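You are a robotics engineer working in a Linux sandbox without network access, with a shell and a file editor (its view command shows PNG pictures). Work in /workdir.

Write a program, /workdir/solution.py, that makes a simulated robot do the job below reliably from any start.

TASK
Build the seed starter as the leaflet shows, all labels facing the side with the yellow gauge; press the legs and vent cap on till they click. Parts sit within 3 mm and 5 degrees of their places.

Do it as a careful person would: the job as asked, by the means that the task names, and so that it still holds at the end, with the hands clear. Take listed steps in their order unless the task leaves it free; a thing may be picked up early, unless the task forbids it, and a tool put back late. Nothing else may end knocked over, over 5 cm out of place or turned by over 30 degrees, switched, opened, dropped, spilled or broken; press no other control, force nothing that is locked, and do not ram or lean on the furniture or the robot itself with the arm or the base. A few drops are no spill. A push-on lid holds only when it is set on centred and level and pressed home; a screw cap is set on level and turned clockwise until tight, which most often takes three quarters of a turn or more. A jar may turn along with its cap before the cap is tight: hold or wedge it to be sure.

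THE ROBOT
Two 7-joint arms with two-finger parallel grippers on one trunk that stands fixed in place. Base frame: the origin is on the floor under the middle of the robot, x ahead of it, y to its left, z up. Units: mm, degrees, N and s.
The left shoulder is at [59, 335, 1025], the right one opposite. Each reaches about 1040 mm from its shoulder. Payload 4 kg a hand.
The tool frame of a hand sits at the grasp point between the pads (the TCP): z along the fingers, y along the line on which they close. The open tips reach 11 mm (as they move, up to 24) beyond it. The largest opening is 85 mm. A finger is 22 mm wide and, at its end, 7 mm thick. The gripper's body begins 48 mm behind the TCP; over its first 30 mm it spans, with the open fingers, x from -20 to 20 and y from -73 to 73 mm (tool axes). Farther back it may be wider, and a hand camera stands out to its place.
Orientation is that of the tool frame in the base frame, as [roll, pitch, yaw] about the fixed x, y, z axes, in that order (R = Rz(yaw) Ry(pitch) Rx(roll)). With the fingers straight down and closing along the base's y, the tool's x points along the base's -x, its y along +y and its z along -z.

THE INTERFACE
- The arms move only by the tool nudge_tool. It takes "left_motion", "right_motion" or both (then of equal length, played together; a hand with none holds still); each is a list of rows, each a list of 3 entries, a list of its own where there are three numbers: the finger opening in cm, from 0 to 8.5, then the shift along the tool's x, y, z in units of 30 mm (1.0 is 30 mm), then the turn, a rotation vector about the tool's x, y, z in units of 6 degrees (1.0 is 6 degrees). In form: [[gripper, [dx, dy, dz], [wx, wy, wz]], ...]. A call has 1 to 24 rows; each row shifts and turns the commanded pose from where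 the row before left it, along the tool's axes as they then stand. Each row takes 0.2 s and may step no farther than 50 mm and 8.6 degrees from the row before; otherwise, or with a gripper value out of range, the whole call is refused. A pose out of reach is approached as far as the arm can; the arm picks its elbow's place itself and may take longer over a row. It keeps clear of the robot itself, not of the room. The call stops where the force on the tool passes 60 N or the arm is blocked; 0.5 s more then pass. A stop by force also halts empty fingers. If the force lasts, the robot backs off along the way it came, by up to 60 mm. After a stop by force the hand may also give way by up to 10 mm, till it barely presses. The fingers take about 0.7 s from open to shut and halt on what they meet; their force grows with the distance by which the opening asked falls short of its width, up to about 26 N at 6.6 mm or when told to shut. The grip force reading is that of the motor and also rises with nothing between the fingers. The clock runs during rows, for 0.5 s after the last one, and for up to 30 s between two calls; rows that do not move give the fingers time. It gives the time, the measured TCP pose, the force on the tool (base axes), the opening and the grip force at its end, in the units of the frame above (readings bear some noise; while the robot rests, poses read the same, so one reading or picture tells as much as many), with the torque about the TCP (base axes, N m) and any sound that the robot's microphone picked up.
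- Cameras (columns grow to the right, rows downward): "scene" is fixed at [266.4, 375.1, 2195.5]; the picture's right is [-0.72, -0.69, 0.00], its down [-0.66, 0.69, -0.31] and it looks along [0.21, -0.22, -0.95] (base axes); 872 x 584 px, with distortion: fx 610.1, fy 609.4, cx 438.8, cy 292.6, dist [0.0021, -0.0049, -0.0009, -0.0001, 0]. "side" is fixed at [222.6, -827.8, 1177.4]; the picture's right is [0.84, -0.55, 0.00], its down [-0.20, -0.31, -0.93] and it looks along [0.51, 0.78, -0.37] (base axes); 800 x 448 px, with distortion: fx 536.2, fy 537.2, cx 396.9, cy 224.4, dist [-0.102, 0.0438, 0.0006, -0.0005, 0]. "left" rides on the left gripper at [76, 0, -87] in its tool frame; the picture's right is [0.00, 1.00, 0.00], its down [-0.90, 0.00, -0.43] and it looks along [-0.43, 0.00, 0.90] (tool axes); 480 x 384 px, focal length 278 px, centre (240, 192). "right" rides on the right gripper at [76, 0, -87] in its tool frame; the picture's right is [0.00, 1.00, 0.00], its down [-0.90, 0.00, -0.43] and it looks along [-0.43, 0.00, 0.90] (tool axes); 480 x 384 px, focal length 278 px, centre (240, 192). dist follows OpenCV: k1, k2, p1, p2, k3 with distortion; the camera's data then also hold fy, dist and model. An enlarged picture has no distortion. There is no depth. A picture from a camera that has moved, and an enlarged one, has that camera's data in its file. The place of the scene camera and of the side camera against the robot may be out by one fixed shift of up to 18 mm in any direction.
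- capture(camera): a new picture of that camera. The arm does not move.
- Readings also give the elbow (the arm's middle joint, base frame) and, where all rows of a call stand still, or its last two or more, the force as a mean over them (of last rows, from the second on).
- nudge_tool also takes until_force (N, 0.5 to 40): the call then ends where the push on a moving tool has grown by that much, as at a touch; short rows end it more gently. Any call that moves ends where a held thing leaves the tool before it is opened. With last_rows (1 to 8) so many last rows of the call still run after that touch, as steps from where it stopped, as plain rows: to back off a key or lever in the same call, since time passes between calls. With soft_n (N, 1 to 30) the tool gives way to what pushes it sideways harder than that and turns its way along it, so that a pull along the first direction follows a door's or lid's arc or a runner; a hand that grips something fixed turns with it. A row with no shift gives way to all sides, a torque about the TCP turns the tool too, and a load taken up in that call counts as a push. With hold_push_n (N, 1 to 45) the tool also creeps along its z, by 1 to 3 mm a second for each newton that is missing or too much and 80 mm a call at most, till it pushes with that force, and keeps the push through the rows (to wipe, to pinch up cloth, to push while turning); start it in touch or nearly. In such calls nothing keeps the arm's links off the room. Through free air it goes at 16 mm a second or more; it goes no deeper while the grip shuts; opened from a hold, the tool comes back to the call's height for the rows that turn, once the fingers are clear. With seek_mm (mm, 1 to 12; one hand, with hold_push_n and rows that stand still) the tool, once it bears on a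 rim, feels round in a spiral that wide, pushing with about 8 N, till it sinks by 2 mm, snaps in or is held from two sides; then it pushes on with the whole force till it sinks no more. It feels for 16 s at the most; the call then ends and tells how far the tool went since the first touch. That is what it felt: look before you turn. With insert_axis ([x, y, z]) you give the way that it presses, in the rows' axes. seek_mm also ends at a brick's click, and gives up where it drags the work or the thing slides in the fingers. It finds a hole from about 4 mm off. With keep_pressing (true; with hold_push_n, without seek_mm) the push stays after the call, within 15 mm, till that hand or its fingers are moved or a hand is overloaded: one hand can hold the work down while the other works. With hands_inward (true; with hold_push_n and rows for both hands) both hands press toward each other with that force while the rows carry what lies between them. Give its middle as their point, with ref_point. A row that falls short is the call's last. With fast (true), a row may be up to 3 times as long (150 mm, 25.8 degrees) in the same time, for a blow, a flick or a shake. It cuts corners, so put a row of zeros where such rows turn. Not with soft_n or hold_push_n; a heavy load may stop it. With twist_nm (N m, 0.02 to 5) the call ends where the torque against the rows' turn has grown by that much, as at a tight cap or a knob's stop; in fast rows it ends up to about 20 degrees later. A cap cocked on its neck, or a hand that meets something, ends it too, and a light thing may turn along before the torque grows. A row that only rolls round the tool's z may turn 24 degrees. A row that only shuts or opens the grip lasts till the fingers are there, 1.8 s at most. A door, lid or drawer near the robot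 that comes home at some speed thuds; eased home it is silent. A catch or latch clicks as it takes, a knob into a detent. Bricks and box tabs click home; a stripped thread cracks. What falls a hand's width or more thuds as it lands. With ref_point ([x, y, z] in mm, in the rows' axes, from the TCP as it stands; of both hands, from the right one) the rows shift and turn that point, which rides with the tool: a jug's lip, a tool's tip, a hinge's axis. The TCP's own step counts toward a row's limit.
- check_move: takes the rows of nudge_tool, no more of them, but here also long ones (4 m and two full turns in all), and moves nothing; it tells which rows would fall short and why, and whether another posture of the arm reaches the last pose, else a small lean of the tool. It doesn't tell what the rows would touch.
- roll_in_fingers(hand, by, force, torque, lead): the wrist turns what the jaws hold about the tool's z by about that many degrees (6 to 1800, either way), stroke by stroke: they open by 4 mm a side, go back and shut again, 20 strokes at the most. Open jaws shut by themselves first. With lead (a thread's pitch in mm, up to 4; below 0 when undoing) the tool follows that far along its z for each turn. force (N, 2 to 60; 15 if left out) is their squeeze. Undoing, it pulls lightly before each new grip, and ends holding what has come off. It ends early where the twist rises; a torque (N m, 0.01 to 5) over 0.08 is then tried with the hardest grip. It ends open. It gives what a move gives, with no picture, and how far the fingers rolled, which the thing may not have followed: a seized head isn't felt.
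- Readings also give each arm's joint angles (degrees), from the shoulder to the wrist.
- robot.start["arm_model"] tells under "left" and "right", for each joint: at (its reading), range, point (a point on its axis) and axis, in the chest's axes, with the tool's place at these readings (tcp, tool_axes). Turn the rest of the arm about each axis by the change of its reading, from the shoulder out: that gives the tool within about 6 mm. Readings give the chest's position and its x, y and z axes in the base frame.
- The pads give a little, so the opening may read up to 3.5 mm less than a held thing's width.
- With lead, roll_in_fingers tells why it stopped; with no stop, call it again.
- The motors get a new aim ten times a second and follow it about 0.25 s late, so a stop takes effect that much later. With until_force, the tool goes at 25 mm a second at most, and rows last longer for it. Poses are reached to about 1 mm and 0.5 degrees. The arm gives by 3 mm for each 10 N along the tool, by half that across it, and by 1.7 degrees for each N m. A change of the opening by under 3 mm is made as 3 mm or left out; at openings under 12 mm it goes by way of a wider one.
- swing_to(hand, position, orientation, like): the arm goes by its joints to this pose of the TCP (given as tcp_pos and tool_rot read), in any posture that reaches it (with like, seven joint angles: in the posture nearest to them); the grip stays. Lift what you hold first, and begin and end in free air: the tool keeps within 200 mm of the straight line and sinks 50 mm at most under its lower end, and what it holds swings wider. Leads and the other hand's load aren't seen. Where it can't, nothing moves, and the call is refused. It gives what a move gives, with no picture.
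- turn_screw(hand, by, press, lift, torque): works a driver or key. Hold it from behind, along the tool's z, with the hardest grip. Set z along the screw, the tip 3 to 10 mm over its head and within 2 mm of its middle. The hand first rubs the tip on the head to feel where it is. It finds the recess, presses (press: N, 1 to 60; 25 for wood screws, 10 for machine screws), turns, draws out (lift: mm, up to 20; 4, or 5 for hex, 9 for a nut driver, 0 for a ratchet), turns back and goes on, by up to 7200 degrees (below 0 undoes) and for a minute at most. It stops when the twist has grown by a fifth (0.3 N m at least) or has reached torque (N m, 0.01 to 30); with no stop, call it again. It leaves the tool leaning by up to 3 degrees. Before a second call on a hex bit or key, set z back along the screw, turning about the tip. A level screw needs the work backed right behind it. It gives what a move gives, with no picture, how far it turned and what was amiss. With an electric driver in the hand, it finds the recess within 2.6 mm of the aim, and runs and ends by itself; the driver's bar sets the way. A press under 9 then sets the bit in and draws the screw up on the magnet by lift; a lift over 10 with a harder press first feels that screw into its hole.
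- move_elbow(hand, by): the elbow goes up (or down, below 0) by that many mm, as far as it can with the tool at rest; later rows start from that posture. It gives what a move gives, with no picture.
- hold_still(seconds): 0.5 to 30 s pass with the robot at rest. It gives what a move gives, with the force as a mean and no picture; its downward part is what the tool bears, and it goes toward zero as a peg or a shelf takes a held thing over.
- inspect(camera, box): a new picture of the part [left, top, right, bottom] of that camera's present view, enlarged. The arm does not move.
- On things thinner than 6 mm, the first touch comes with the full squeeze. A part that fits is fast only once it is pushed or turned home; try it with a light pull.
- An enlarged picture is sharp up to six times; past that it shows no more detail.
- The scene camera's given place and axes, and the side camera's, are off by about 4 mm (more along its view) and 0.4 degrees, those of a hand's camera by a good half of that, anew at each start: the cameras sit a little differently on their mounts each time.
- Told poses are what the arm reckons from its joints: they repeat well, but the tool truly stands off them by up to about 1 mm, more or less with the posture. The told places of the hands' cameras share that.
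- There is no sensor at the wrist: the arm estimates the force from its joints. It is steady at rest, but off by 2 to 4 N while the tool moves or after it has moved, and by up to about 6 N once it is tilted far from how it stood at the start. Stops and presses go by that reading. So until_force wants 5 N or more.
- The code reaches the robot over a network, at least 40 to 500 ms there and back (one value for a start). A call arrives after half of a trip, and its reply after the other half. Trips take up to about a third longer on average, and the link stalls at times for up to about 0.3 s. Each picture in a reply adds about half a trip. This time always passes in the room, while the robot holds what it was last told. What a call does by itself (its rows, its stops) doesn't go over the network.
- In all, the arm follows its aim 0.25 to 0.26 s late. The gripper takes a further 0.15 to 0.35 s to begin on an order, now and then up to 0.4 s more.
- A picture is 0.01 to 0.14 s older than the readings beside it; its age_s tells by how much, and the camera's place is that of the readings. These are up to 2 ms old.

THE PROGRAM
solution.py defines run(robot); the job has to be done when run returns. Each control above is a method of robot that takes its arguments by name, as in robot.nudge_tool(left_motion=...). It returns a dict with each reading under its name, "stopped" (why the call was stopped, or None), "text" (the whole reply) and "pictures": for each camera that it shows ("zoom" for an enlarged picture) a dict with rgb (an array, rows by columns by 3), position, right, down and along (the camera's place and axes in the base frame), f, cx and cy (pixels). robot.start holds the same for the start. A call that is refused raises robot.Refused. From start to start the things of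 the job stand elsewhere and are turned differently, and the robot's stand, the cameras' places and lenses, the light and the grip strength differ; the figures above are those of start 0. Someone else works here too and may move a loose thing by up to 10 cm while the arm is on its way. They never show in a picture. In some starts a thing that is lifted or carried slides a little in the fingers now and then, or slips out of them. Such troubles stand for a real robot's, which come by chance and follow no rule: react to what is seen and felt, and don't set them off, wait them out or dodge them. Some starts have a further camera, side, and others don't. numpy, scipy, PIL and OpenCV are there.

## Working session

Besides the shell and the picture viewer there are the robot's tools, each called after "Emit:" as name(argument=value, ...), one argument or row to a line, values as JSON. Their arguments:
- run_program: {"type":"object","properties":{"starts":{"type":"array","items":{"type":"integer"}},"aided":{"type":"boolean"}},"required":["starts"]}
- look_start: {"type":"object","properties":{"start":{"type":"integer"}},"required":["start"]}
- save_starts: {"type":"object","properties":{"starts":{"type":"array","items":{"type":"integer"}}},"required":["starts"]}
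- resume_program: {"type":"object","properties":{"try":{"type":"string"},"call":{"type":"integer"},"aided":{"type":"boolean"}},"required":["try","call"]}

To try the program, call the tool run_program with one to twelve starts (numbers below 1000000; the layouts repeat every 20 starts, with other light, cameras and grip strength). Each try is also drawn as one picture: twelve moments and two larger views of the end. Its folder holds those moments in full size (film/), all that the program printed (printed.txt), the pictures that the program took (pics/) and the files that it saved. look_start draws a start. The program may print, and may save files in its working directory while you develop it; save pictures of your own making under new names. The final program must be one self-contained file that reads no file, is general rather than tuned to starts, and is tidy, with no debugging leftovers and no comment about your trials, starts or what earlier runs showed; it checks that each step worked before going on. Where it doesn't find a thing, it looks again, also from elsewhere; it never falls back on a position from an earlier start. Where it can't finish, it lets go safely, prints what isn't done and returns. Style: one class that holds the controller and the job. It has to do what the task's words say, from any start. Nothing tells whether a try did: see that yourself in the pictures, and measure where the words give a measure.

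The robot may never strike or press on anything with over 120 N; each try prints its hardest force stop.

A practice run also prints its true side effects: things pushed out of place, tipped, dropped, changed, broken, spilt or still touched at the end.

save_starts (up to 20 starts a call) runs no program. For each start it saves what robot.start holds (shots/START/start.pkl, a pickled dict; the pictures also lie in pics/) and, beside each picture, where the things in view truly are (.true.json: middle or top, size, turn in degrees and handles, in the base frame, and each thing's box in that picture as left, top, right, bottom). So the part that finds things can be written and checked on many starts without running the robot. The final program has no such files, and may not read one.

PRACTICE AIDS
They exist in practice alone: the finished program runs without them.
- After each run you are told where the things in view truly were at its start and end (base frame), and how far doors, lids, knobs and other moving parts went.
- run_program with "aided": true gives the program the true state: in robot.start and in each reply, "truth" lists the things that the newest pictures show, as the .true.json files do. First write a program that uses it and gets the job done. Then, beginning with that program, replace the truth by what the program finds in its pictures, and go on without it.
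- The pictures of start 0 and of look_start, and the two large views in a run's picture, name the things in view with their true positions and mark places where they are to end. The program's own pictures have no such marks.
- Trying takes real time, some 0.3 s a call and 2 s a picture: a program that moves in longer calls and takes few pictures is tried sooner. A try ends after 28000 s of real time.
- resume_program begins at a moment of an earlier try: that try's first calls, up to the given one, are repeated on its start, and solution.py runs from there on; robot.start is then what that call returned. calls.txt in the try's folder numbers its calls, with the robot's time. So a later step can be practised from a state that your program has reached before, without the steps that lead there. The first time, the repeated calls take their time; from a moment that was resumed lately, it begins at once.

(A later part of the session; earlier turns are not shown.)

```bash
cd /workdir && cat src/45_survey.py src/47_strays.py
```

```text
    def recognise(self, pictures, kind, spot):
        """A thing of this kind at a spot of the table, with the score of its outlines."""
        x, y, yaw = spot
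        if kind == "leg":
            guesses = [lying((x, y, self.table + 8), yaw + turn, 50) for turn in (90, -90)]
        else:
            guesses = [upright((x, y, self.table + (13 if kind == "deck" else 0)), yaw)]
        pose, score = max((self.fit(pictures, kind, guess, spread_of(kind)) for guess in guesses),
                          key=lambda found: found[1])
        if kind == "pot":
            pose = self.along_slot(pictures, pose)
        return part(kind, pose, score=score)

    def along_slot(self, pictures, pose):
        """A pot's pose, turned so that its dark slot lies along its y axis."""
        line = np.c_[np.zeros(8), [-9, -8, -7, -6, 6, 7, 8, 9], np.full(8, 57.0)]

        def lightness(turned):
            points = carried(turned, line)
            return sum(np.log(self.sample(picture, self.project(picture, points)[0][None])
                              + 8).mean() for picture in pictures
                       if self.in_sight(picture, carried(pose, [(0, 0, 57)]))[0])
        return min((pose, pose @ upright((0, 0, 0), 90)), key=lightness)

    def standing(self):
        """All known things that are in no hand."""
        held = [load.thing for load in self.load.values() if load]
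        return [thing for thing in self.things if not any(thing is each for each in held)]

    def screens(self, thing):
        """What may hide a thing from a camera; of the dome only the chimney does."""
        return [(other.pose, SHAPES[other.kind].boxes[-1 if other.kind == "dome" else 0:])
                for other in self.things
                if other is not thing and np.linalg.norm(other.pose - thing.pose) < 300]

    def views(self, hand, point, distance):
        """Reachable poses, clear of all things, from which a hand's camera looks at a point."""
        tools = np.array([tool_pose(point, heading, lean) @ pose_at(
            -carried(CAMERA_MOUNT, (0, -0.15 * distance, distance)))
            for heading in range(-180, 180, 15) for lean in (0, 12, 25, 38, 50)])
        costs = self.strain(hand, tools)
        return [(cost, tool) for cost, tool in zip(costs, tools)
                if cost < 6 and self.aloft(hand, tool)[2, 3] < tool[2, 3] + 5]

    def sight_tray(self, hand):
        """Pictures of the tray from several sides, each with the pegs and their pixels."""
        self.give_way(hand)
        self.grip[hand] = 85.0
        arm = azimuth(self.tray.pose[:3, 3] - self.shoulder[hand])
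        pegs = np.array([(x, y, 13.6) for x, y in PEG_PLACES])
        sightings = []
        for turn, lean in ((0, 25), (-55, 25), (-100, 0), (55, 25), (100, 0)):
            guess = self.tray.pose
            options = self.views(hand, guess[:3, 3], 285)
            self.require(options, "reaching over the tray")
            _, tool = min(options, key=lambda option: option[0] + (
                (self.heading(hand, option[1]) - arm - turn) / 15) ** 2
                + ((180 - tilt_of(option[1]) - lean) / 20) ** 2)
            self.travel(hand, tool)
            picture = self.capture(hand)
            spots = self.spot([picture], np.tile(guess[:2, 3], 2) + (-200, -240, 200, 240),
                              ["tray"])["tray"]
            if not spots:
                continue
            pose = self.recognise([picture], "tray", spots[0]).pose
            pose, score = self.fit([picture], "tray", pose, (2, 2, 5, 0.4, 0.4, 1))
            if pose[:3, 0] @ guess[:3, 0] < 0:
                pose = pose @ upright((0, 0, 0), 180)
            if score > 0.6:
                self.tray.pose = upright(pose[:3, 3], turn_of(pose)[2])
                seen = pegs[self.in_sight(picture, carried(pose, pegs))]
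                sightings.append((picture, seen, self.project(picture, carried(pose, seen))[0]))
        self.require(len(sightings) > 2, "finding the tray")
        self.note_white([each[0] for each in sightings])
        return sightings

    def sight_pads(self, pictures):
        """The view that a hand's camera has of its own pads, with points on them and their pixels."""
        views = [Record(**{**vars(picture), "pose": CAMERA_MOUNT, "told": CAMERA_MOUNT,
                           "screens": [(np.eye(4), SHAPES["pads"].boxes)]}) for picture in pictures]
        pose, score = self.fit(views, "pads", np.eye(4), (2.5, 2.5, 2.5, 0.2, 0.2, 0.4), np.eye(4))
        self.require(score > 0.4, "seeing the fingers")
        points = np.array(list(product((-10, 10), (-43, 43), [7])))
        return views[0], points, self.project(views[0], carried(pose, points))[0]

    def calibrate(self):
        """Finds the tray's pose, the table's height and how each hand's camera sits."""
        trays = {hand: self.sight_tray(hand) for hand in HANDS}
        pads = [self.sight_pads([each[0] for each in trays[hand]]) for hand in HANDS]

        def miss(picture, points, pixels):
            picture.pose = picture.told @ self.camera_error[picture.camera]
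            return self.project(picture, points)[0] - pixels

        def misses(values):
            self.table = values[2]
            self.tray.pose = upright(values[:3], values[3])
            errors = values[4:].reshape(2, 2, 3)
            self.camera_error.update(zip(HANDS, (pose_at(*error) for error in errors)))
            found = [errors / [[2.3], [0.25]]] + [miss(*each) / 0.4 for each in pads]
            for picture, pegs, pixels in trays["left"] + trays["right"]:
                # The arm's own error shifts a whole picture, which tells less than its shape.
                off = miss(picture, carried(self.tray.pose, pegs), pixels)
                found.append((off - 0.7 * off.mean(0)) / 0.5)
            return np.concatenate([each.ravel() for each in found])
        first = np.r_[self.tray.pose[:3, 3], turn_of(self.tray.pose)[2], np.zeros(12)]
        misses(least_squares(misses, first, loss="soft_l1").x)

    def gauge_side(self, pictures, tray):
        """The tray's pose, turned so that the yellow gauge lies towards its -x."""
        def yellowness(pose):
            middle = carried(pose, (-100, 0, 0))
            view = self.top_view(pictures, np.tile(middle[:2], 2) + (-25, -25, 25, 25),
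                                 self.table + 25)
            return np.nansum(np.maximum(view[..., 1] - view[..., 2] - 0.6, 0))
        return max((tray, tray @ upright((0, 0, 0), 180)), key=yellowness)

    def bench(self):
        """The part of the table that the job takes up."""
        return np.tile(self.tray.pose[:2, 3], 2) + (-260, -660, 400, 660)

    def scene_pictures(self):
        """The scene camera's view of the bench in enlarged pieces."""
        for hand in HANDS:
            self.park(hand)
        whole = self.capture("scene")
        area = self.bench()
        grid = np.array([(x, y, self.table) for x in np.linspace(*area[::2], 12)
                         for y in np.linspace(*area[1::2], 24)])
        pixels, depth = self.project(whole, grid[self.in_sight(whole, grid)])
        size = np.array(whole.rgb.shape[1::-1])
        tile = size * min(whole.focal[0] / np.median(depth), 1.0)
        low, high = np.maximum(pixels.min(0) - 8, 0), np.minimum(pixels.max(0) + 8, size)
        counts = np.maximum(np.ceil((high - low - tile) / (0.92 * tile)), 0).astype(int) + 1
        corners = [np.minimum(corner, size - tile)
                   for corner in product(*map(np.linspace, low, high - tile, counts))]
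        return [self.enlarge("scene", corner, corner + tile) for corner in corners
                if ((pixels > corner) & (pixels < corner + tile)).all(1).sum() > 2]

    def find_tray(self):
        """Locates the tray and makes all three cameras agree about it."""
        for hand in HANDS:
            self.park(hand)
        whole = self.capture("scene")
        spots = self.spot([whole], (250, -500, 1050, 500), ["tray"])["tray"]
        self.require(spots, "finding the tray")
        seen = upright((*spots[0][:2], self.table), wrapped(2 * spots[0][2]) / 2)
        self.tray = part("tray", seen, loose=False)
        self.things = [self.tray]
        self.calibrate()
        for hand in HANDS:
            self.park(hand)
        pixels, _ = self.project(whole, carried(seen, oblong(140, 180, 0)))
        close = [self.enlarge("scene", np.maximum(pixels.min(0), 0), pixels.max(0))]
        for spread in ((7, 7, 12, 0.3, 0.3, 3), (1, 1, 8, 0.2, 0.2, 0.5)):
            seen, _ = self.fit(close, "tray", seen, spread)
        self.camera_error["scene"] = self.tray.pose @ inverse(seen)
        close[0].pose = self.camera_error["scene"] @ close[0].told
        self.tray.pose = self.gauge_side(close, self.tray.pose)
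        self.note_white(close)

    def note_white(self, pictures):
        """Notes how the table round the tray shows in a camera, as a standard for colours."""
        area = np.tile(self.tray.pose[:2, 3], 2) + (-190, -280, 150, 280)
        self.white[pictures[0].camera] = self.table_colour(
            self.top_view(pictures, area, self.table))

    def has_room(self, thing):
        """Whether a thing's core is clear of all other known things."""
        corners = SHAPES[thing.kind].corners.reshape(-1, 3)
        core = 0.5 * (corners + corners.mean(0))
        return self.gap(carried(thing.pose, [*core, core.mean(0)]), self.standing()).min() > 0

    def take_stock(self, pictures, area, kinds):
        """Adds the loose things that the pictures show and that are not known yet."""
        for kind, spots in self.spot(pictures, area, kinds).items():
            missing = self.missing(kind)
            found = [self.recognise(pictures, kind, spot) for spot in spots if missing]
            for thing in sorted(found, key=lambda thing: -thing.score):
                if missing and thing.score > SIGHTS[kind].sure and self.has_room(thing):
                    self.things.append(thing)
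                    missing -= 1

    def missing(self, kind):
        return COUNTS[kind] - sum(thing.kind == kind for thing in self.things)

    def forget(self, thing):
        self.things = [other for other in self.things if other is not thing]
        self.trail[thing.kind] = thing.pose

    def survey(self):
        """Finds the loose things with the scene camera and forgets those that are gone."""
        pictures = self.scene_pictures()
        for thing in self.standing():
            if thing.loose and thing.kind in SIGHTS:
                pose, score = self.fit(pictures, thing.kind, thing.pose, spread_of(thing.kind),
                                       screens=self.screens(thing))
                if score < SIGHTS[thing.kind].sure:
                    self.forget(thing)
                elif np.linalg.norm(pose - thing.pose) > 2.2 * spread_of(thing.kind)[0]:
                    thing.pose, thing.exact = pose, False
        self.take_stock(pictures, self.bench(), [kind for kind in SIGHTS if kind != "tray"])

    def read_rack(self):
        """Looks at the rack and notes which label stands in which of its slots."""
        self.things = [thing for thing in self.things
                       if not (thing.loose and thing.kind in LABEL_ORDER)]
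        rack = next((thing for thing in self.things if thing.kind == "rack"), None)
        if not rack:
            return
        middle = carried(rack.pose, (0, 0, 50))
        options = [(cost + ((abs(np.degrees(np.arcsin((tool @ CAMERA_MOUNT)[:3, 2] @ rack.pose[:3, 0])))
                             - 30) / 8) ** 2 + 4 * (tool[:3, 1] @ rack.pose[:3, 0]) ** 2, hand, tool)
                   for hand in HANDS for cost, tool in self.views(hand, middle, 270)]
        if not options:
            return
        _, hand, tool = min(options, key=lambda option: option[0])
        self.give_way(hand)
        self.grip[hand] = 85.0
        self.travel(hand, tool)
        picture = self.close_up(hand, carried(rack.pose, skin([box(18, 111, 0, 86)], 500)), 15)
        rack.pose, _ = self.fit([picture], "rack", rack.pose, (5, 7, 0.5, 0.2, 0.2, 2))
        if rack.pose[0, 0] < 0:
            rack.pose = rack.pose @ upright((0, 0, 0), 180)
        for place in RACK_PLACES:
            foot = rack.pose @ pose_at((0, place, RACK_FLOOR))
            fits = [(*self.fit([picture], kind, foot, (1.5, 2, 0.5, 1, 2, 2),
                               screens=[(rack.pose, SHAPES["rack"].boxes)]), kind)
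                    for kind in LABEL_ORDER]
            face = carried(foot, list(product([0], (-7, -6, 6, 7), (50, 60, 70))))
            red, green, blue = np.median(np.log(self.sample(
                picture, self.project(picture, face)[0][None]) + 8)[0], axis=0)
            colour = np.argmax([red - green - 0.5, green - blue - 0.55, blue - red - 0.2])
            pose, score, kind = fits[colour]
            if score > 0.5:
                self.things.append(Record(kind=kind, pose=foot, loose=True, exact=True, barred=[],
                                          slot=place))

    def fill_rack(self, rack):
        """Labels in the rack go by their slots, since they lean till they are gripped."""
        for label in self.things:
            if label.loose and label.slot:
                label.pose = rack.pose @ pose_at((0, label.slot, RACK_FLOOR))


    # ---------------------------------------------------------- finding parts in any position

    def expected(self, picture):
        """For each pixel, the depth and the material of what is known to be there."""
        height, width = picture.rgb.shape[:2]
        pixels = np.stack(np.meshgrid(np.arange(0.5, width, 2), np.arange(0.5, height, 2)), -1)
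        rays = np.dstack([(pixels - picture.centre) / picture.focal,
                          np.ones(pixels.shape[:2])]) @ picture.pose[:3, :3].T
        eye = picture.pose[:3, 3]
        depth = (self.table - eye[2]) / np.minimum(rays[..., 2], -0.01)
        material = np.zeros(depth.shape, int)
        names = list(MATERIALS)
        solids = [(pose, boxes + np.repeat((-2, 2), 3), "slate") for pose, boxes in picture.screens]
        for thing in self.standing():
            solids.append((thing.pose, SHAPES[thing.kind].boxes, MADE_OF[thing.kind]))
            if thing.kind == "pot":
                solids.append((thing.pose, np.array([box(25, 25, 60, 61.2)]), "soil"))
        solids.append((self.tray.pose, np.array([box(5, 24, 0, 31, (-101, 0))]), "yellow"))
        for pose, boxes, name in solids:
            corners = self.project(picture, carried(pose, skin(boxes, 500)))[0] / 2
            (left, top), (right, bottom) = np.clip([corners.min(0), corners.max(0) + 2], 0,
                                                   width).astype(int)
            window = np.s_[top:bottom, left:right]
            hit = crossing(boxes, carried(inverse(pose), eye), rays[window] @ pose[:3, :3])
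            material[window][hit < depth[window]] = names.index(name)
            depth[window] = np.minimum(depth[window], hit)
        return (each.repeat(2, 0).repeat(2, 1)[:height, :width] for each in (depth, material))

    def evidence(self, picture, kind):
        """Maps that are 1 where a part's colours show unexplained and -1 where they don't show."""
        red, green, blue = np.moveaxis(np.log(picture.rgb + 8) - self.white[picture.camera], -1, 0)
        tints = np.dstack([red - green, blue - (red + green) / 2, (red + green + blue) / 3])
        shown = np.argmin([(((tints - mean) / spread) ** 2).sum(-1)
                           for mean, spread in MATERIALS.values()], 0)
        depth, known = self.expected(picture)
        scale = picture.focal[0] / np.median(depth)
        disc = cv2.getStructuringElement(cv2.MORPH_ELLIPSE, (2 * int(2.5 * scale) + 1,) * 2)
        maps = []
        for name in (MADE_OF[kind], "soil")[:1 + (kind == "pot")]:
            number = list(MATERIALS).index(name)
            mask = cv2.morphologyEx((shown == number).astype(np.uint8), cv2.MORPH_CLOSE, disc)
            explained = cv2.dilate((known == number).astype(np.uint8), disc)
            maps.append(np.where(mask, 1.0 - explained, -1.0).astype(np.float32))
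        return Record(picture=picture, maps=np.array(maps), depth=depth, scale=scale)

    def clues(self, pictures, kind):
        """Places on the bench where a part's colour shows unexplained, likeliest first."""
        found, area = [], self.bench()
        size = np.sort(np.ptp(SHAPES[kind].points, axis=0))[1] / 3
        for picture in pictures:
            view = self.evidence(picture, kind)
            mask = np.maximum(view.maps, 0).max(0)
            peaks = (cv2.GaussianBlur(mask, (0, 0), size * view.scale)
                     - cv2.blur(mask, (int(14 * size * view.scale),) * 2))
            for _ in range(12):
                row, column = np.unravel_index(peaks.argmax(), peaks.shape)
                point = carried(picture.pose, view.depth[row, column] * np.r_[
                    ((column, row) - picture.centre) / picture.focal, 1])
                away = np.linalg.norm((point - self.trail.get(kind, pose_at(point))[:3, 3])[:2])
                if (peaks[row, column] > 0.12 and point[2] < self.table + 170
                        and (point[:2] > area[:2]).all() and (point[:2] < area[2:]).all()):
                    found.append((away / 400 - peaks[row, column], len(found), point))
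                cv2.circle(peaks, (int(column), int(row)), int(5 * size * view.scale), 0, -1)
        return [point for _, _, point in sorted(found)]

    def backing(self, view, maps, points, layers=0):
        """The evidence at points; none where something known hides them."""
        pixels, depth = self.project(view.picture, points)
        size = np.array(view.depth.shape[::-1])
        column, row = np.moveaxis(np.clip(pixels + 0.5, 0, size - 1).astype(int), -1, 0)
        seen = ((pixels > 0) & (pixels < size - 1)).all(-1) & (depth < view.depth[row, column] + 9)
        return maps[layers, row, column] * seen

    def cover(self, views, blurred, kind, middles, turns):
        """For each trial pose, how much of the part's area lies on its colours."""
        hull = patches(kind)
        across = turns.as_matrix().transpose(0, 2, 1).astype(np.float32)
        points, normals = hull.points @ across + middles[:, None], hull.normals @ across
        total = -np.maximum(self.table - 2 - points[..., 2].min(1), 0) / 40
        for view, maps in zip(views, blurred):
            facing = normals @ unit(view.picture.pose[:3, 3] - middles)[..., None]
            total = total + 4 / len(views) * np.mean(
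                np.maximum(facing[..., 0], 0) * self.backing(view, maps, points, hull.soil), 1)
        return total

    def match_colours(self, pictures, kind, point):
        """Poses near a point at which a part covers its colours in all pictures, best first."""
        views = [self.evidence(picture, kind) for picture in pictures]
        chance = np.random.default_rng(0)
        size = np.linalg.norm(patches(kind).points, axis=1).max()

        def blurred(width):
            return [np.array([cv2.GaussianBlur(each, (0, 0), width * view.scale)
                              for each in view.maps]) for view in views]
        middles = chance.uniform((-60, -60, 0), (60, 60, 130), (40000, 3)) + (*point[:2], self.table)
        rough = blurred(size / 8)
        merit = sum(self.backing(view, maps.max(0)[None] + 0.5, middles)
                    for view, maps in zip(views, rough))
        middles = middles[np.argsort(-merit)[:500]].repeat(6, 0)
        turns = Rotation.random(len(middles), random_state=chance)
        best = np.argsort(-self.cover(views, rough, kind, middles, turns))[:48]
        middles, turns = middles[best], turns[best]
        for share in np.repeat((1, 0.6, 0.35, 0.2, 0.1, 0.05), 3):
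            steps = chance.normal(size=(len(middles), 24, 6)) * share
            steps[:, 0] = 0
            steps = steps.reshape(-1, 6)
            index = np.arange(len(middles)).repeat(24)
            middles = middles[index] + steps[:, :3] * size / 6
            turns = Rotation.from_rotvec(steps[:, 3:] * 0.35) * turns[index]
            merit = self.cover(views, blurred(size * share / 12), kind, middles, turns)
            best = merit.reshape(-1, 24).argmax(1) + np.arange(0, len(merit), 24)
            best = best[np.argsort(-merit[best])[:max(len(best) - 2, 1)]]
            middles, turns = middles[best], turns[best]
        return merit[best[0]], [
            pose_at(middle, turn) @ pose_at((0, 0, -SHAPES[kind].height / 2))
            for middle, turn in zip(middles, turns.as_rotvec(degrees=True))]

    def identify(self, pictures, kind, point):
        """The part that the pictures show near a point, however it lies, or None."""
        merit, poses = self.match_colours(pictures, kind, point)
        if merit < 0.2:
            return None
        middle = pose_at((0, 0, SHAPES[kind].height / 2))
        flip = middle @ pose_at(turn=(180, 0, 0)) @ inverse(middle)
        guesses = []
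        for pose in poses:
            if len(guesses) < 6 and all(pose[:3, 2] @ other[:3, 2] < 0.98 for other in guesses):
                guesses += [pose, pose @ flip]
        screens = self.screens(part(kind, poses[0]))
        pose, score = max((self.fit(pictures, kind, guess, (1.5, 1.5, 1.5, 3, 3, 3), None, screens)
                           for guess in guesses), key=lambda found: found[1])
        return part(kind, pose, exact=True, score=score) if score > 0.4 else None
```

```bash
cd /workdir && cat src/50_plan.py
```

```text
    # ------------------------------------------------------------------------ choosing grasps

    def strain(self, hand, tools):
        """How hard poses are for an arm with its elbow up; infinite where it cannot."""
        wrist = self.wrist(hand, tools)
        span = np.linalg.norm(wrist, axis=-1)
        droop = np.arccos(np.clip((span ** 2 + FOREARM ** 2 - UPPER_ARM ** 2)
                                  / (2 * span * FOREARM), -1, 1))
        pitch, turn = np.arcsin(wrist[..., 2] / span) - droop, np.radians(azimuth(wrist))
        forearm = np.stack([np.cos(pitch) * np.cos(turn), np.cos(pitch) * np.sin(turn),
                            np.sin(pitch)], -1)
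        bend = np.degrees(np.arccos(np.clip((forearm * tools[..., :3, 2]).sum(-1), -1, 1)))
        twist = abs(self.heading(hand, tools) - np.degrees(turn))
        excess = [(span - 680) / 30, (380 - span) / 50, (bend - 95) / 10, (28 - bend) / 12,
                  (twist - 90) / 40]
        able = (span < LONGEST_SPAN - 2) & (span > 290) & (bend < 112) & (twist < 155)
        return np.where(able, (np.maximum(excess, 0) ** 2).sum(0), np.inf)

    def effort(self, hand, tools, lift):
        """The strain of poses together with that of the way straight up from them."""
        above = tools.copy()
        above[..., 2, 3] += lift
        return np.maximum(self.strain(hand, tools), self.strain(hand, above))

    @staticmethod
    def gap(points, things):
        """The distance of each point from the nearest of the things."""
        points = np.asarray(points, float)
        nearest = np.full(len(points), np.inf)
        for thing in things:
            local = carried(inverse(thing.pose), points)[:, None]
            boxes = SHAPES[thing.kind].boxes
            outside = np.maximum(np.maximum(boxes[:, :3] - local, local - boxes[:, 3:]), 0)
            nearest = np.minimum(nearest, np.sqrt((outside ** 2).sum(-1).min(-1)))
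        return nearest

    def crowding(self, tool, opening, thing):
        """How close the hand comes to all else but a thing; infinite where it would touch."""
        fingers, body = (carried(tool, points) for points in hand_points(round(opening)))
        near = [other for other in self.standing()
                if other is not getattr(thing, "original", thing)
                and np.linalg.norm(other.pose[:2, 3] - tool[:2, 3]) < 330]
        top = max(carried(other.pose, SHAPES[other.kind].points)[:, 2].max()
                  for other in near + [self.tray]) + 25
        finger_gap = self.gap(fingers[fingers[:, 2] < top], near).min(initial=np.inf)
        body_gap = min(self.gap(body[body[:, 2] < top], near).min(initial=np.inf),
                       body[:, 2].min() - self.table, self.leaflet_gap(tool, body))
        if finger_gap < 0.8 or body_gap < 6:
            return np.inf
        return (max(5 - finger_gap, 0) / 2) ** 2 + (max(20 - body_gap, 0) / 8) ** 2

    def leaflet_gap(self, tool, points):
        """The leaflet leans back from behind the tray and from behind all that lies there."""
        tray = self.tray.pose[:3, 3]
        foot = max(tray[0] + 135, tool[0, 3] + 45)
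        points = points[abs(points[:, 1] - tray[1]) < 260]
        return (0.77 * (foot - points[:, 0]) + 0.64 * (points[:, 2] - self.table)).min(
            initial=np.inf)

    def grasps(self, thing):
        """Ways to hold a thing as it stands now, as tool poses in its own frame."""
        around = range(0, 360, 15)
        if thing.kind == "leg":
            return [grasp((0, 0, LEG_HOLD), heading, lean, 16) for lean in LEANS
                    for heading in around]
        if thing.kind == "deck":
            depth = np.clip(self.table + 2.5 - thing.pose[2, 3], -7, 0)
            return [grasp((x, 0, depth), heading, lean, width, cost) for lean in LEANS
                    for x, width, cost, headings in ((0, 24, 0, (90, 270)), (29, 72, 1, (0, 180)),
                                                     (-29, 72, 1, (0, 180)))
                    for heading in headings]
        if thing.kind == "pot":
            return [grasp((0, 0, 48), heading, lean, 50) for lean in LEANS
                    for heading in (0, 90, 180, 270)]
        if thing.kind == "dome":
            return [grasp((0, 0, 88), heading, lean, 30) for lean in LEANS for heading in around]
        if thing.kind == "cap":
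            return [grasp((0, 0, 2), heading, lean, 38) for lean in LEANS for heading in around]
        return [grasp((0, 0, 56), heading, lean, width, cost) for lean in LEANS
                for width, cost, headings in ((2.2, 0, (90, 270)), (18, 1.5, (0, 180)))
                for heading in headings]

    @staticmethod
    def level_frame(leg):
        """The frame under a lying leg's middle with x towards its pin, in the leg's own."""
        return inverse(leg.pose) @ upright(middle_of(leg) - (0, 0, 8), azimuth(leg.pose[:3, 2]))

    def giving_grasps(self, leg):
        """Holds on a lying leg's socket end, which leave the rest free for the other hand."""
        return [grasp((x, 0, 1), heading, lean, 16, cost + (heading == 0), self.level_frame(leg))
                for heading, leans in ((180, (-30, -15, 0, 15)), (0, (0, 15, 30)))
                for lean in leans for x, cost in ((-18, 0), (-22, 1))]

    def freeing_grasps(self, leg):
        """All holds on a lying leg: by its sides, by its pin or by its ends."""
        holds = [((x, 0, 1), (0, 180), 16, abs(x + 5) / 15) for x in (-27, -18, -5, 8, 17)]
        holds += [((0, y, 1), (90 + skew, 270 + skew), 50, 1 + abs(y) / 6 + abs(skew) / 4)
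                  for y in (-6, 0, 6) for skew in (-22, -11, 0, 11, 22) if abs(y * skew) < 100]
        holds += [((28, 0, 1), (0, 180), 8, 3)]
        return [grasp(point, heading, lean, width, cost, self.level_frame(leg))
                for point, headings, width, cost in holds for heading in headings for lean in LEANS]

    def plan(self, thing, grasps, seats, hands=HANDS, fetch=True):
        """The easiest clear way to take a thing and to set it on one of the seats, or None."""
        options = []
        tools = np.array([each.tool for each in grasps])
        for hand in hands:
            costs = np.array([each.cost for each in grasps])[:, None]
            if fetch:
                costs = costs + self.effort(hand, thing.pose @ tools, 60)[:, None]
            if seats:
                costs = costs + self.effort(hand, np.array(seats)[None] @ tools[:, None],
                                            ENTRY[thing.kind] + 15)
            options += [(costs[index], hand, *index) for index in zip(*np.where(costs < 30))]
        best, plays = None, {}
        for cost, hand, number, place in sorted(options):
            if best and cost >= best.cost:
                break
            hold = grasps[number]
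            if fetch and number not in plays:
                plays[number] = self.best_play(thing, hold)
            crowd, play = plays.get(number, (0, 16))
            cost, drop = cost + crowd, 0.0
            if seats and cost < (best.cost if best else np.inf):
                crowd, drop = min(
                    (self.crowding(raised(seats[place] @ hold.tool, drop), hold.width + 5, thing)
                     + drop / 5, drop) for drop in ((0, 10) if thing.kind == "pot" else (0,)))
                cost += crowd
            if cost < (best.cost if best else np.inf):
                best = Record(cost=cost, hand=hand, grasp=hold, play=play, drop=drop,
                              seat=seats[place] if seats else None, taker=None, aside=False)
        return best

    def best_play(self, thing, hold):
        """The crowding of a grasp with the widest opening that suits the place."""
        tool = thing.pose @ hold.tool
        if any(np.linalg.norm(tool[:3, 3] - bar[:3, 3]) < 15 and abs(tool[:3, 1] @ bar[:3, 1]) > 0.9
               for bar in thing.barred):
            return np.inf, 0
        best = (np.inf, 0)
        for play in (16, 10, 5):
            opening = np.clip(hold.width + play, 12, 85)
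            best = min(best, (self.crowding(tool, opening, thing) + (16 - play) / 8, play))
            if best[0] < 0.7:
                break
        return best

    @staticmethod
    def like_seats(kind, seat):
        """All poses that a part's symmetry makes as good as a seat."""
        count = 1 if kind in LABEL_ORDER else SHAPES[kind].turns or 24
        return [seat @ upright((0, 0, 0), 360 * k / count) for k in range(count)]


    def plan_hand_over(self, leg, seats):
        """One hand lifts a lying leg, the other takes it over upright and seats it."""
        taking = [grasp((0, 0, LEG_HOLD), 0, lean, 16) for lean in (0, 10, 20, 30, 38)]
        plans = []
        for giver in HANDS:
            plan = self.plan(leg, self.giving_grasps(leg), None, [giver])
            taker = plan and self.plan(leg, taking, seats, [other_hand(giver)], fetch=False)
            if taker:
                plan.taker, plan.cost = taker, plan.cost + 2 * taker.cost
                plans.append(plan)
        return min(plans, key=lambda plan: plan.cost, default=None)

    def plan_aside(self, thing, seats):
        """A way to move a thing to a clear place from where it can be taken better."""
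        if thing.kind == "leg" and tilt_of(thing.pose) > 45:
            floor = self.tray.pose @ pose_at((-15, 0, TRAY_FLOOR))
            places = [floor @ upright((0, 0, 0), yaw) @ inverse(self.level_frame(thing))
                      for yaw in range(0, 360, 30)]
            grasps = self.freeing_grasps(thing)
        else:
            outline = skin(SHAPES[thing.kind].boxes, 15)
            others = [other for other in self.standing() if other is not thing]
            places = [upright((*spot, self.table), yaw)
                      for spot in self.vacant for yaw in (0, 45, 90, 135)]
            places = [place for place in places
                      if self.gap(carried(place, outline), others).min() > 15]
            grasps = self.grasps(thing)
        ghosts = [Record(kind=thing.kind, pose=place, barred=[], original=thing)
                  for place in places]
        onward = [(self.plan_direct(ghost, seats), ghost.pose) for ghost in ghosts]
        onward = [(plan.cost, place) for plan, place in onward if plan]
        if not onward:
            return None
        least = min(cost for cost, _ in onward)
        plan = self.plan(thing, grasps, [place for cost, place in onward if cost < least + 1.5])
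        if plan:
            plan.aside, plan.cost = True, plan.cost + least + 2
        return plan

    def plan_direct(self, thing, seats):
        if thing.kind == "leg" and tilt_of(thing.pose) > 45:
            return self.plan_hand_over(thing, seats)
        return self.plan(thing, self.grasps(thing), seats)

    def route(self, things, seats):
        """The best first move to bring one of the things to one of the seats, with that thing."""
        plans = []
        for planner in (self.plan_direct, self.plan_aside):
            plans += [(plan, thing) for thing in things for plan in [planner(thing, seats)] if plan]
            if any(plan.cost < 6 for plan, _ in plans):
                break
        return min(plans, default=(None, None), key=lambda each: each[0].cost
                   + np.linalg.norm((each[1].pose - seats[0])[:2, 3]) / 60)
```

```bash
cd /workdir && cat src/60_skills.py
```

```text
    # ------------------------------------------------------------------------- looking closely

    def viewpoint(self, hand, tool, thing):
        """A clear pose over a tool pose from which the hand's camera sees most of a thing."""
        load = self.load[hand]
        options = []
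        for rise, ahead, aside in product((0, 30, 60), (0, -35, 35, -70), (0, -35, 35)):
            shift = carried(upright((0, 0, 0), self.heading(hand, tool)), (ahead, aside, 0))
            pose = self.within_reach(hand, raised(self.aloft(hand, shifted(tool, shift)), rise))
            if load:
                load.thing.pose = pose @ load.hold
            view = self.view_from(hand, pose, load.width if load else 85)
            points = carried(thing.pose, SHAPES[thing.kind].points)
            seen = self.in_sight(view, points[::2], self.screens(thing)).mean()
            options.append((np.hypot(ahead, aside) / 600 + pose[2, 3] / (300 if load else 1000)
                            - seen + min(self.strain(hand, pose), 20) / 40, len(options), pose))
        return min(options)[2]

    def refit(self, picture, thing, *spreads, pivot=None, least=None):
        """Corrects a thing's pose by a picture, by a wider spread only if that fits far better."""
        best = least or CONVINCING.get(thing.kind, 0.55)
        guess, found = thing.pose, False
        for spread in spreads:
            pose, score = self.fit([picture], thing.kind, guess, spread, pivot,
                                   self.screens(thing))
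            if score > best:
                thing.pose, best, found = pose, score + 0.08, True
            if best > 0.95:
                break
        return found

    def look_at(self, hand, thing, *spreads, pivot=None):
        points = carried(thing.pose, SHAPES[thing.kind].points)
        return self.refit(self.close_up(hand, points, 12), thing, *spreads, pivot=pivot)

    def confirm(self, hand, thing):
        """Makes sure of a loose thing's place and of its neighbours' before the hand goes down."""
        picture = self.close_up(hand, carried(thing.pose, SHAPES[thing.kind].points), 55)
        if thing.slot:
            rack = self.loose("rack")[0]
            found = self.refit(picture, rack, (2, 3, 0.5, 0.4, 0.2, 1))
            self.fill_rack(rack)
            return found and self.fit([picture], thing.kind, thing.pose, spread_of(thing.kind),
                                      screens=self.screens(thing))[1] > 0.4
        for other in self.standing():
            if other.loose and other is not thing and not other.exact and self.gap(
                    carried(thing.pose, SHAPES[thing.kind].points), [other]).min() < 60:
                other.exact = self.refit(picture, other, spread_of(other.kind))
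        thing.exact = self.refit(picture, thing, spread_of(thing.kind))
        if thing.exact and thing.kind == "pot":
            thing.pose = self.along_slot([picture], thing.pose)
        return thing.exact

    def check_load(self, hand):
        """Measures how the load really sits in the fingers."""
        load, tool = self.load[hand], self.tool(hand)
        self.require(self.holds(hand), f"keeping hold of the {load.thing.kind}")
        load.thing.pose = tool @ load.hold
        seen = self.look_at(hand, load.thing, (1, 0.3, 1, 0.5, 1.2, 0.7), (2, 0.3, 2, 0.5, 4, 1),
                            (6, 0.3, 6, 0.5, 12, 2), pivot=tool @ load.pivot)
        self.require(seen or load.width > 6, f"seeing the {load.thing.kind} in the fingers")
        load.hold = inverse(tool) @ load.thing.pose

    # ------------------------------------------------------------------------- handling things

    def holds(self, hand):
        return self.load[hand] and -5 < self.opening(hand) - self.load[hand].width < 4

    def take_hold(self, hand, thing, hold):
        """Shuts the fingers on a thing; they centre it between them."""
        self.set_grip(hand, 0)
        slip = (inverse(self.tool(hand)) @ thing.pose @ hold.tool)[:3, 3] * (1, 0, 1)
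        place = pose_at(slip) @ inverse(hold.tool)
        self.load[hand] = Record(thing=thing, hold=place, pivot=place @ hold.pivot,
                                 width=hold.width, origin=thing.pose, slot=thing.slot)
        thing.slot = None
        self.require(self.holds(hand), f"gripping the {thing.kind}")

    def let_go(self, hand, play=6):
        load = self.load[hand]
        self.set_grip(hand, max(load.width + play, 12))
        load.thing.pose = self.tool(hand) @ load.hold
        self.load[hand] = None

    def rise(self, hand):
        self.aim[hand] = self.tool(hand)
        return self.glide(hand, self.aloft(hand, self.aim[hand]), pace=30)

    def pick(self, thing, plan, seats):
        """Lifts a thing after a close look at it; returns the plan as that look leaves it."""
        self.give_way(plan.hand)
        self.open_wide(plan.hand)
        self.travel(plan.hand, self.viewpoint(plan.hand, thing.pose @ plan.grasp.tool, thing))
        self.require(self.confirm(plan.hand, thing), f"finding the {thing.kind} at its place")
        plan, _ = self.route([thing], seats)
        self.require(plan, f"finding a grasp on the {thing.kind}")
        hand, tool = plan.hand, thing.pose @ plan.grasp.tool
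        self.give_way(hand)
        self.require(self.travel(hand, self.aloft(hand, tool)), f"reaching the {thing.kind}")
        self.set_grip(hand, max(plan.grasp.width + plan.play, 12))
        top = carried(thing.pose, SHAPES[thing.kind].points)[:, 2].max()
        above = max(top - self.lowest(hand, tool), 0) + 12
        clear = self.glide(hand, raised(tool, above), pace=30)
        if not clear or self.feel_down(hand, tool, step=4) > 3:
            thing.barred.append(tool)
            raise RuntimeError(f"getting the fingers round the {thing.kind}")
        self.take_hold(hand, thing, plan.grasp)
        if thing.kind in ("pot", "dome"):
            self.vacant.append(thing.pose[:2, 3])
        self.require(self.rise(hand) and self.holds(hand), f"lifting the {thing.kind}")
        return plan

    def hand_over(self, giver, plan):
        """Holds a leg out over the tray, pin up, for the other hand to take."""
        taker, load = plan.hand, self.load[giver]
        side = HANDS[giver]
        point = np.minimum(self.tray.pose[:3, 3], (640, np.inf, np.inf))
        lean = np.sign(load.hold[0, 2]) * (45 + plan.grasp.lean / 2)
        tool = self.above_all(giver, tool_pose(point, -90 * side * np.sign(lean), lean))
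        self.require(self.carry(giver, tool) and self.holds(giver), "carrying the leg")
        leg = self.tool(giver) @ load.hold
        towards = inverse(leg)[:3, :3] @ -tool[:3, 2]
        load.thing.pose = leg @ upright((0, 0, 0), azimuth(towards))
        load.hold = inverse(self.tool(giver)) @ load.thing.pose
        goal = load.thing.pose @ plan.grasp.tool
        self.grip[taker] = 40.0
        self.require(self.travel(taker, goal @ pose_at((0, 0, -60))) and self.glide(
            taker, goal, pace=12) and self.holds(giver), "reaching for the leg")
        self.take_hold(taker, load.thing, plan.grasp)
        self.load[taker].origin = self.tray.pose @ pose_at((0, 0, TRAY_FLOOR))
        self.let_go(giver, 16)
        self.glide(giver, tool @ pose_at((0, 0, -80)), pace=25)
        self.park(giver)

    @staticmethod
    def settle(thing, step):
        """Notes a seated thing's place and turn as seen, but upright and at its seat's height."""
        top = carried(thing.pose, (0, 0, SHAPES[thing.kind].height))
        turn = turn_of(inverse(step.seat) @ thing.pose)[2] if SHAPES[thing.kind].turns else 0
        thing.pose = upright((*top[:2], step.seat[2, 3]),
                             azimuth(step.seat[:3, 0]) + wrapped(2 * turn) / 2)

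    @staticmethod
    def seat_of(step):
        """Where a step's part belongs, given where the parts under it were last seen."""
        moves = [base.thing.pose @ inverse(base.seat) for base in step.bases]
        return np.mean(moves, 0) @ step.seat if moves else step.seat

    def sight_bases(self, hand, step):
        """Looks at what a part is to stand on, with the hand that is to set it there."""
        points = np.vstack([carried(base.thing.pose, SHAPES[base.kind].points)
                            for base in step.bases])
        picture = self.close_up(hand, points, 7)
        moves, unseen = [], []
        for base in step.bases:
            before = base.thing.pose
            if self.refit(picture, base.thing, (1.5, 1.5, 0.3, 0.2, 0.2, 0.5),
                          least=0.15 if step.kind == "dome" else None):
                self.settle(base.thing, base)
                moves.append((base.thing.pose - before)[:3, 3])
            else:
                unseen.append(base.thing)
        for thing in unseen if moves else ():
            thing.pose = shifted(thing.pose, np.mean(moves, 0))

    def lower_load(self, hand, step, spin, drop=0.0):
        """Brings the load down on a seat, aiming anew each time that it catches on something."""
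        load, kind = self.load[hand], step.kind
        entry = ENTRY[kind] - drop if step.bases or load.slot else 5
        for nudge in ((0, 0), (0, 0), (1.5, 0), (-1.5, 0), (0, 1.5), (0, -1.5)):
            goal = self.seat_of(step) @ spin @ inverse(load.hold)
            view = (self.viewpoint(hand, goal, step.bases[0].thing) if len(step.bases) == 1
                    else self.aloft(hand, goal))
            self.require(self.carry(hand, view), f"carrying the {kind}")
            self.check_load(hand)
            if step.bases:
                self.sight_bases(hand, step)
            goal = shifted(self.seat_of(step), (*nudge, drop)) @ spin @ inverse(load.hold)
            over = self.aloft(hand, goal)
            lead = self.way(hand, self.aim[hand], raised(over, max(
                self.aim[hand][2, 3] - over[2, 3], 0)), 30)
            self.require(self.glide(hand, raised(goal, entry + 7), lead=lead, pace=30),
                         f"bringing the {kind} down")
            beyond = 0 if drop else 5
            short = self.feel_down(hand, raised(goal, -beyond), 2.5 if entry > 20 else 1.2) - beyond
            self.require(self.holds(hand), f"keeping hold of the {kind}")
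            if short < SLACK[kind]:
                return short
            self.rise(hand)
        raise RuntimeError(f"fitting the {kind} in")

    def set_down(self, hand, place):
        """Puts the load down in a clear place."""
        load = self.load[hand]
        self.lower_load(hand, Record(kind=load.thing.kind, seat=place, bases=[]), np.eye(4))
        self.let_go(hand)
        self.rise(hand)

    def press(self, hand):
        """Pushes the load straight down till it clicks; the arm gives most along the tool."""
        tool = self.aim[hand] = self.tool(hand)
        way = np.array([0, 0, -1.0]) - 0.6 * tool[2, 2] * tool[:3, 2]
        self.sounds = ""
        self.follow(hand, [shifted(tool, way / -way[2] * depth) for depth in range(1, 25)],
                    until_force=27)
        return bool(self.sounds)

    def check_seat(self, hand, thing, step):
        """Whether a thing that was let go stands on its seat; notes its pose either way."""
        seat = min(self.like_seats(thing.kind, self.seat_of(step)),
                   key=lambda seat: np.linalg.norm(seat - thing.pose))
        thing.pose = seat
        self.open_wide(hand)
        self.travel(hand, self.viewpoint(hand, self.aim[hand], thing))
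        self.require(self.look_at(hand, thing, (1.5, 1.5, 2, 1.5, 1.5, 1.5), (4, 4, 5, 4, 4, 4)),
                     f"seeing the {thing.kind} on its seat")
        shape, miss = SHAPES[thing.kind], inverse(seat) @ thing.pose
        middle = np.array([0, 0, shape.height / 2])
        return (np.linalg.norm((carried(miss, middle) - middle)[:2]) < 3.5
                and (carried(miss, shape.points) - shape.points)[:, 2].max() < 4.2
                and np.linalg.norm(turn_of(miss)[:2 + bool(shape.turns)]) < 4.5)

    # --------------------------------------------------------------------------------- the job

    def loose(self, kind):
        return [thing for thing in self.things if thing.kind == kind and thing.loose]

    def search(self, kind):
        if kind in LABEL_ORDER:
            self.read_rack()
        else:
            self.survey()

    def recover(self):
        """Gets both hands empty and clear; a load that is still held goes back to its place."""
        for hand in sorted(HANDS, key=lambda hand: bool(self.holds(hand))):
            load = self.load[hand]
            if self.holds(hand):
                self.rise(hand)
                try:
                    self.set_down(hand, min(
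                        self.like_seats(load.thing.kind, load.origin) if tilt_of(load.origin) < 20
                        else [load.origin],
                        key=lambda place: self.strain(hand, place @ inverse(load.hold))))
                    load.thing.slot = load.slot
                except RuntimeError:
                    pass
            if self.load[hand]:
                self.let_go(hand)
                self.forget(load.thing)
            self.rise(hand)

    def try_step(self, step):
        """Fetches a part and seats it, or sets it where it can be taken better."""
        kind, seat = step.kind, self.seat_of(step)
        seats = self.like_seats(kind, seat)
        plan, thing = self.route(self.loose(kind), seats)
        self.require(plan, f"finding a {kind} that can be taken")
        plan = self.pick(thing, plan, seats)
        if plan.aside:
            self.set_down(plan.hand, plan.seat)
            thing.barred = []
            return
        if plan.taker:
            self.hand_over(plan.hand, plan.taker)
            plan = plan.taker
        self.lower_load(plan.hand, step, inverse(seat) @ plan.seat, plan.drop)
        clicked = kind not in CLICKING or self.press(plan.hand)
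        self.let_go(plan.hand)
        thing.barred = []
        self.rise(plan.hand)
        if self.check_seat(plan.hand, thing, step) and clicked:
            self.settle(thing, step)
            thing.loose, step.thing = False, thing

    def install(self, step):
        """Does one step of the leaflet, looking for its part again after each mishap."""
        trouble = f"seating the {step.kind}"
        for _ in range(6):
            try:
                self.try_step(step)
            except (RuntimeError, self.robot.Refused) as error:
                trouble = error
                self.recover()
                self.search(step.kind)
            if step.thing:
                return
        raise RuntimeError(trouble)

    def leaflet(self):
        """The steps in their order, each with its part, its seat and the steps under it."""
        def step(kind, place, level, bases=()):
            return Record(kind=kind, seat=self.tray.pose @ pose_at((*place, level)), bases=bases,
                          thing=None)
        pegs = [step("peg", place, 0) for place in PEG_PLACES]
        for peg in pegs:
            peg.thing = Record(kind="peg", pose=peg.seat, loose=False)
            self.things.append(peg.thing)
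        legs = [step("leg", place, TRAY_FLOOR, [peg]) for place, peg in zip(PEG_PLACES, pegs)]
        deck = step("deck", (0, 0), DECK_LEVEL, legs)
        pots = [step("pot", place, TRAY_FLOOR, [deck]) for place in POT_PLACES]
        labels = [step(kind, place, TRAY_FLOOR + SLOT_FLOOR, [pot])
                  for kind, place, pot in zip(2 * LABEL_ORDER, POT_PLACES, pots)]
        dome = step("dome", (0, 0), DECK_LEVEL + DECK_PLATE, [deck])
        cap = step("cap", (0, 0), DECK_LEVEL + DECK_PLATE + CAP_LEVEL, [dome])
        return [*legs, deck, *pots, *labels, dome, cap]

    def prepare(self):
        self.find_tray()
        self.survey()
        self.read_rack()
        self.steps = self.leaflet()

    def assemble(self):
        for step in self.steps:
            if not step.thing:
                self.install(step)
        for hand in HANDS:
            self.park(hand)

    def build(self):
        self.prepare()
        self.assemble()


def run(robot):
    SeedStarterBuilder(robot).build()
```

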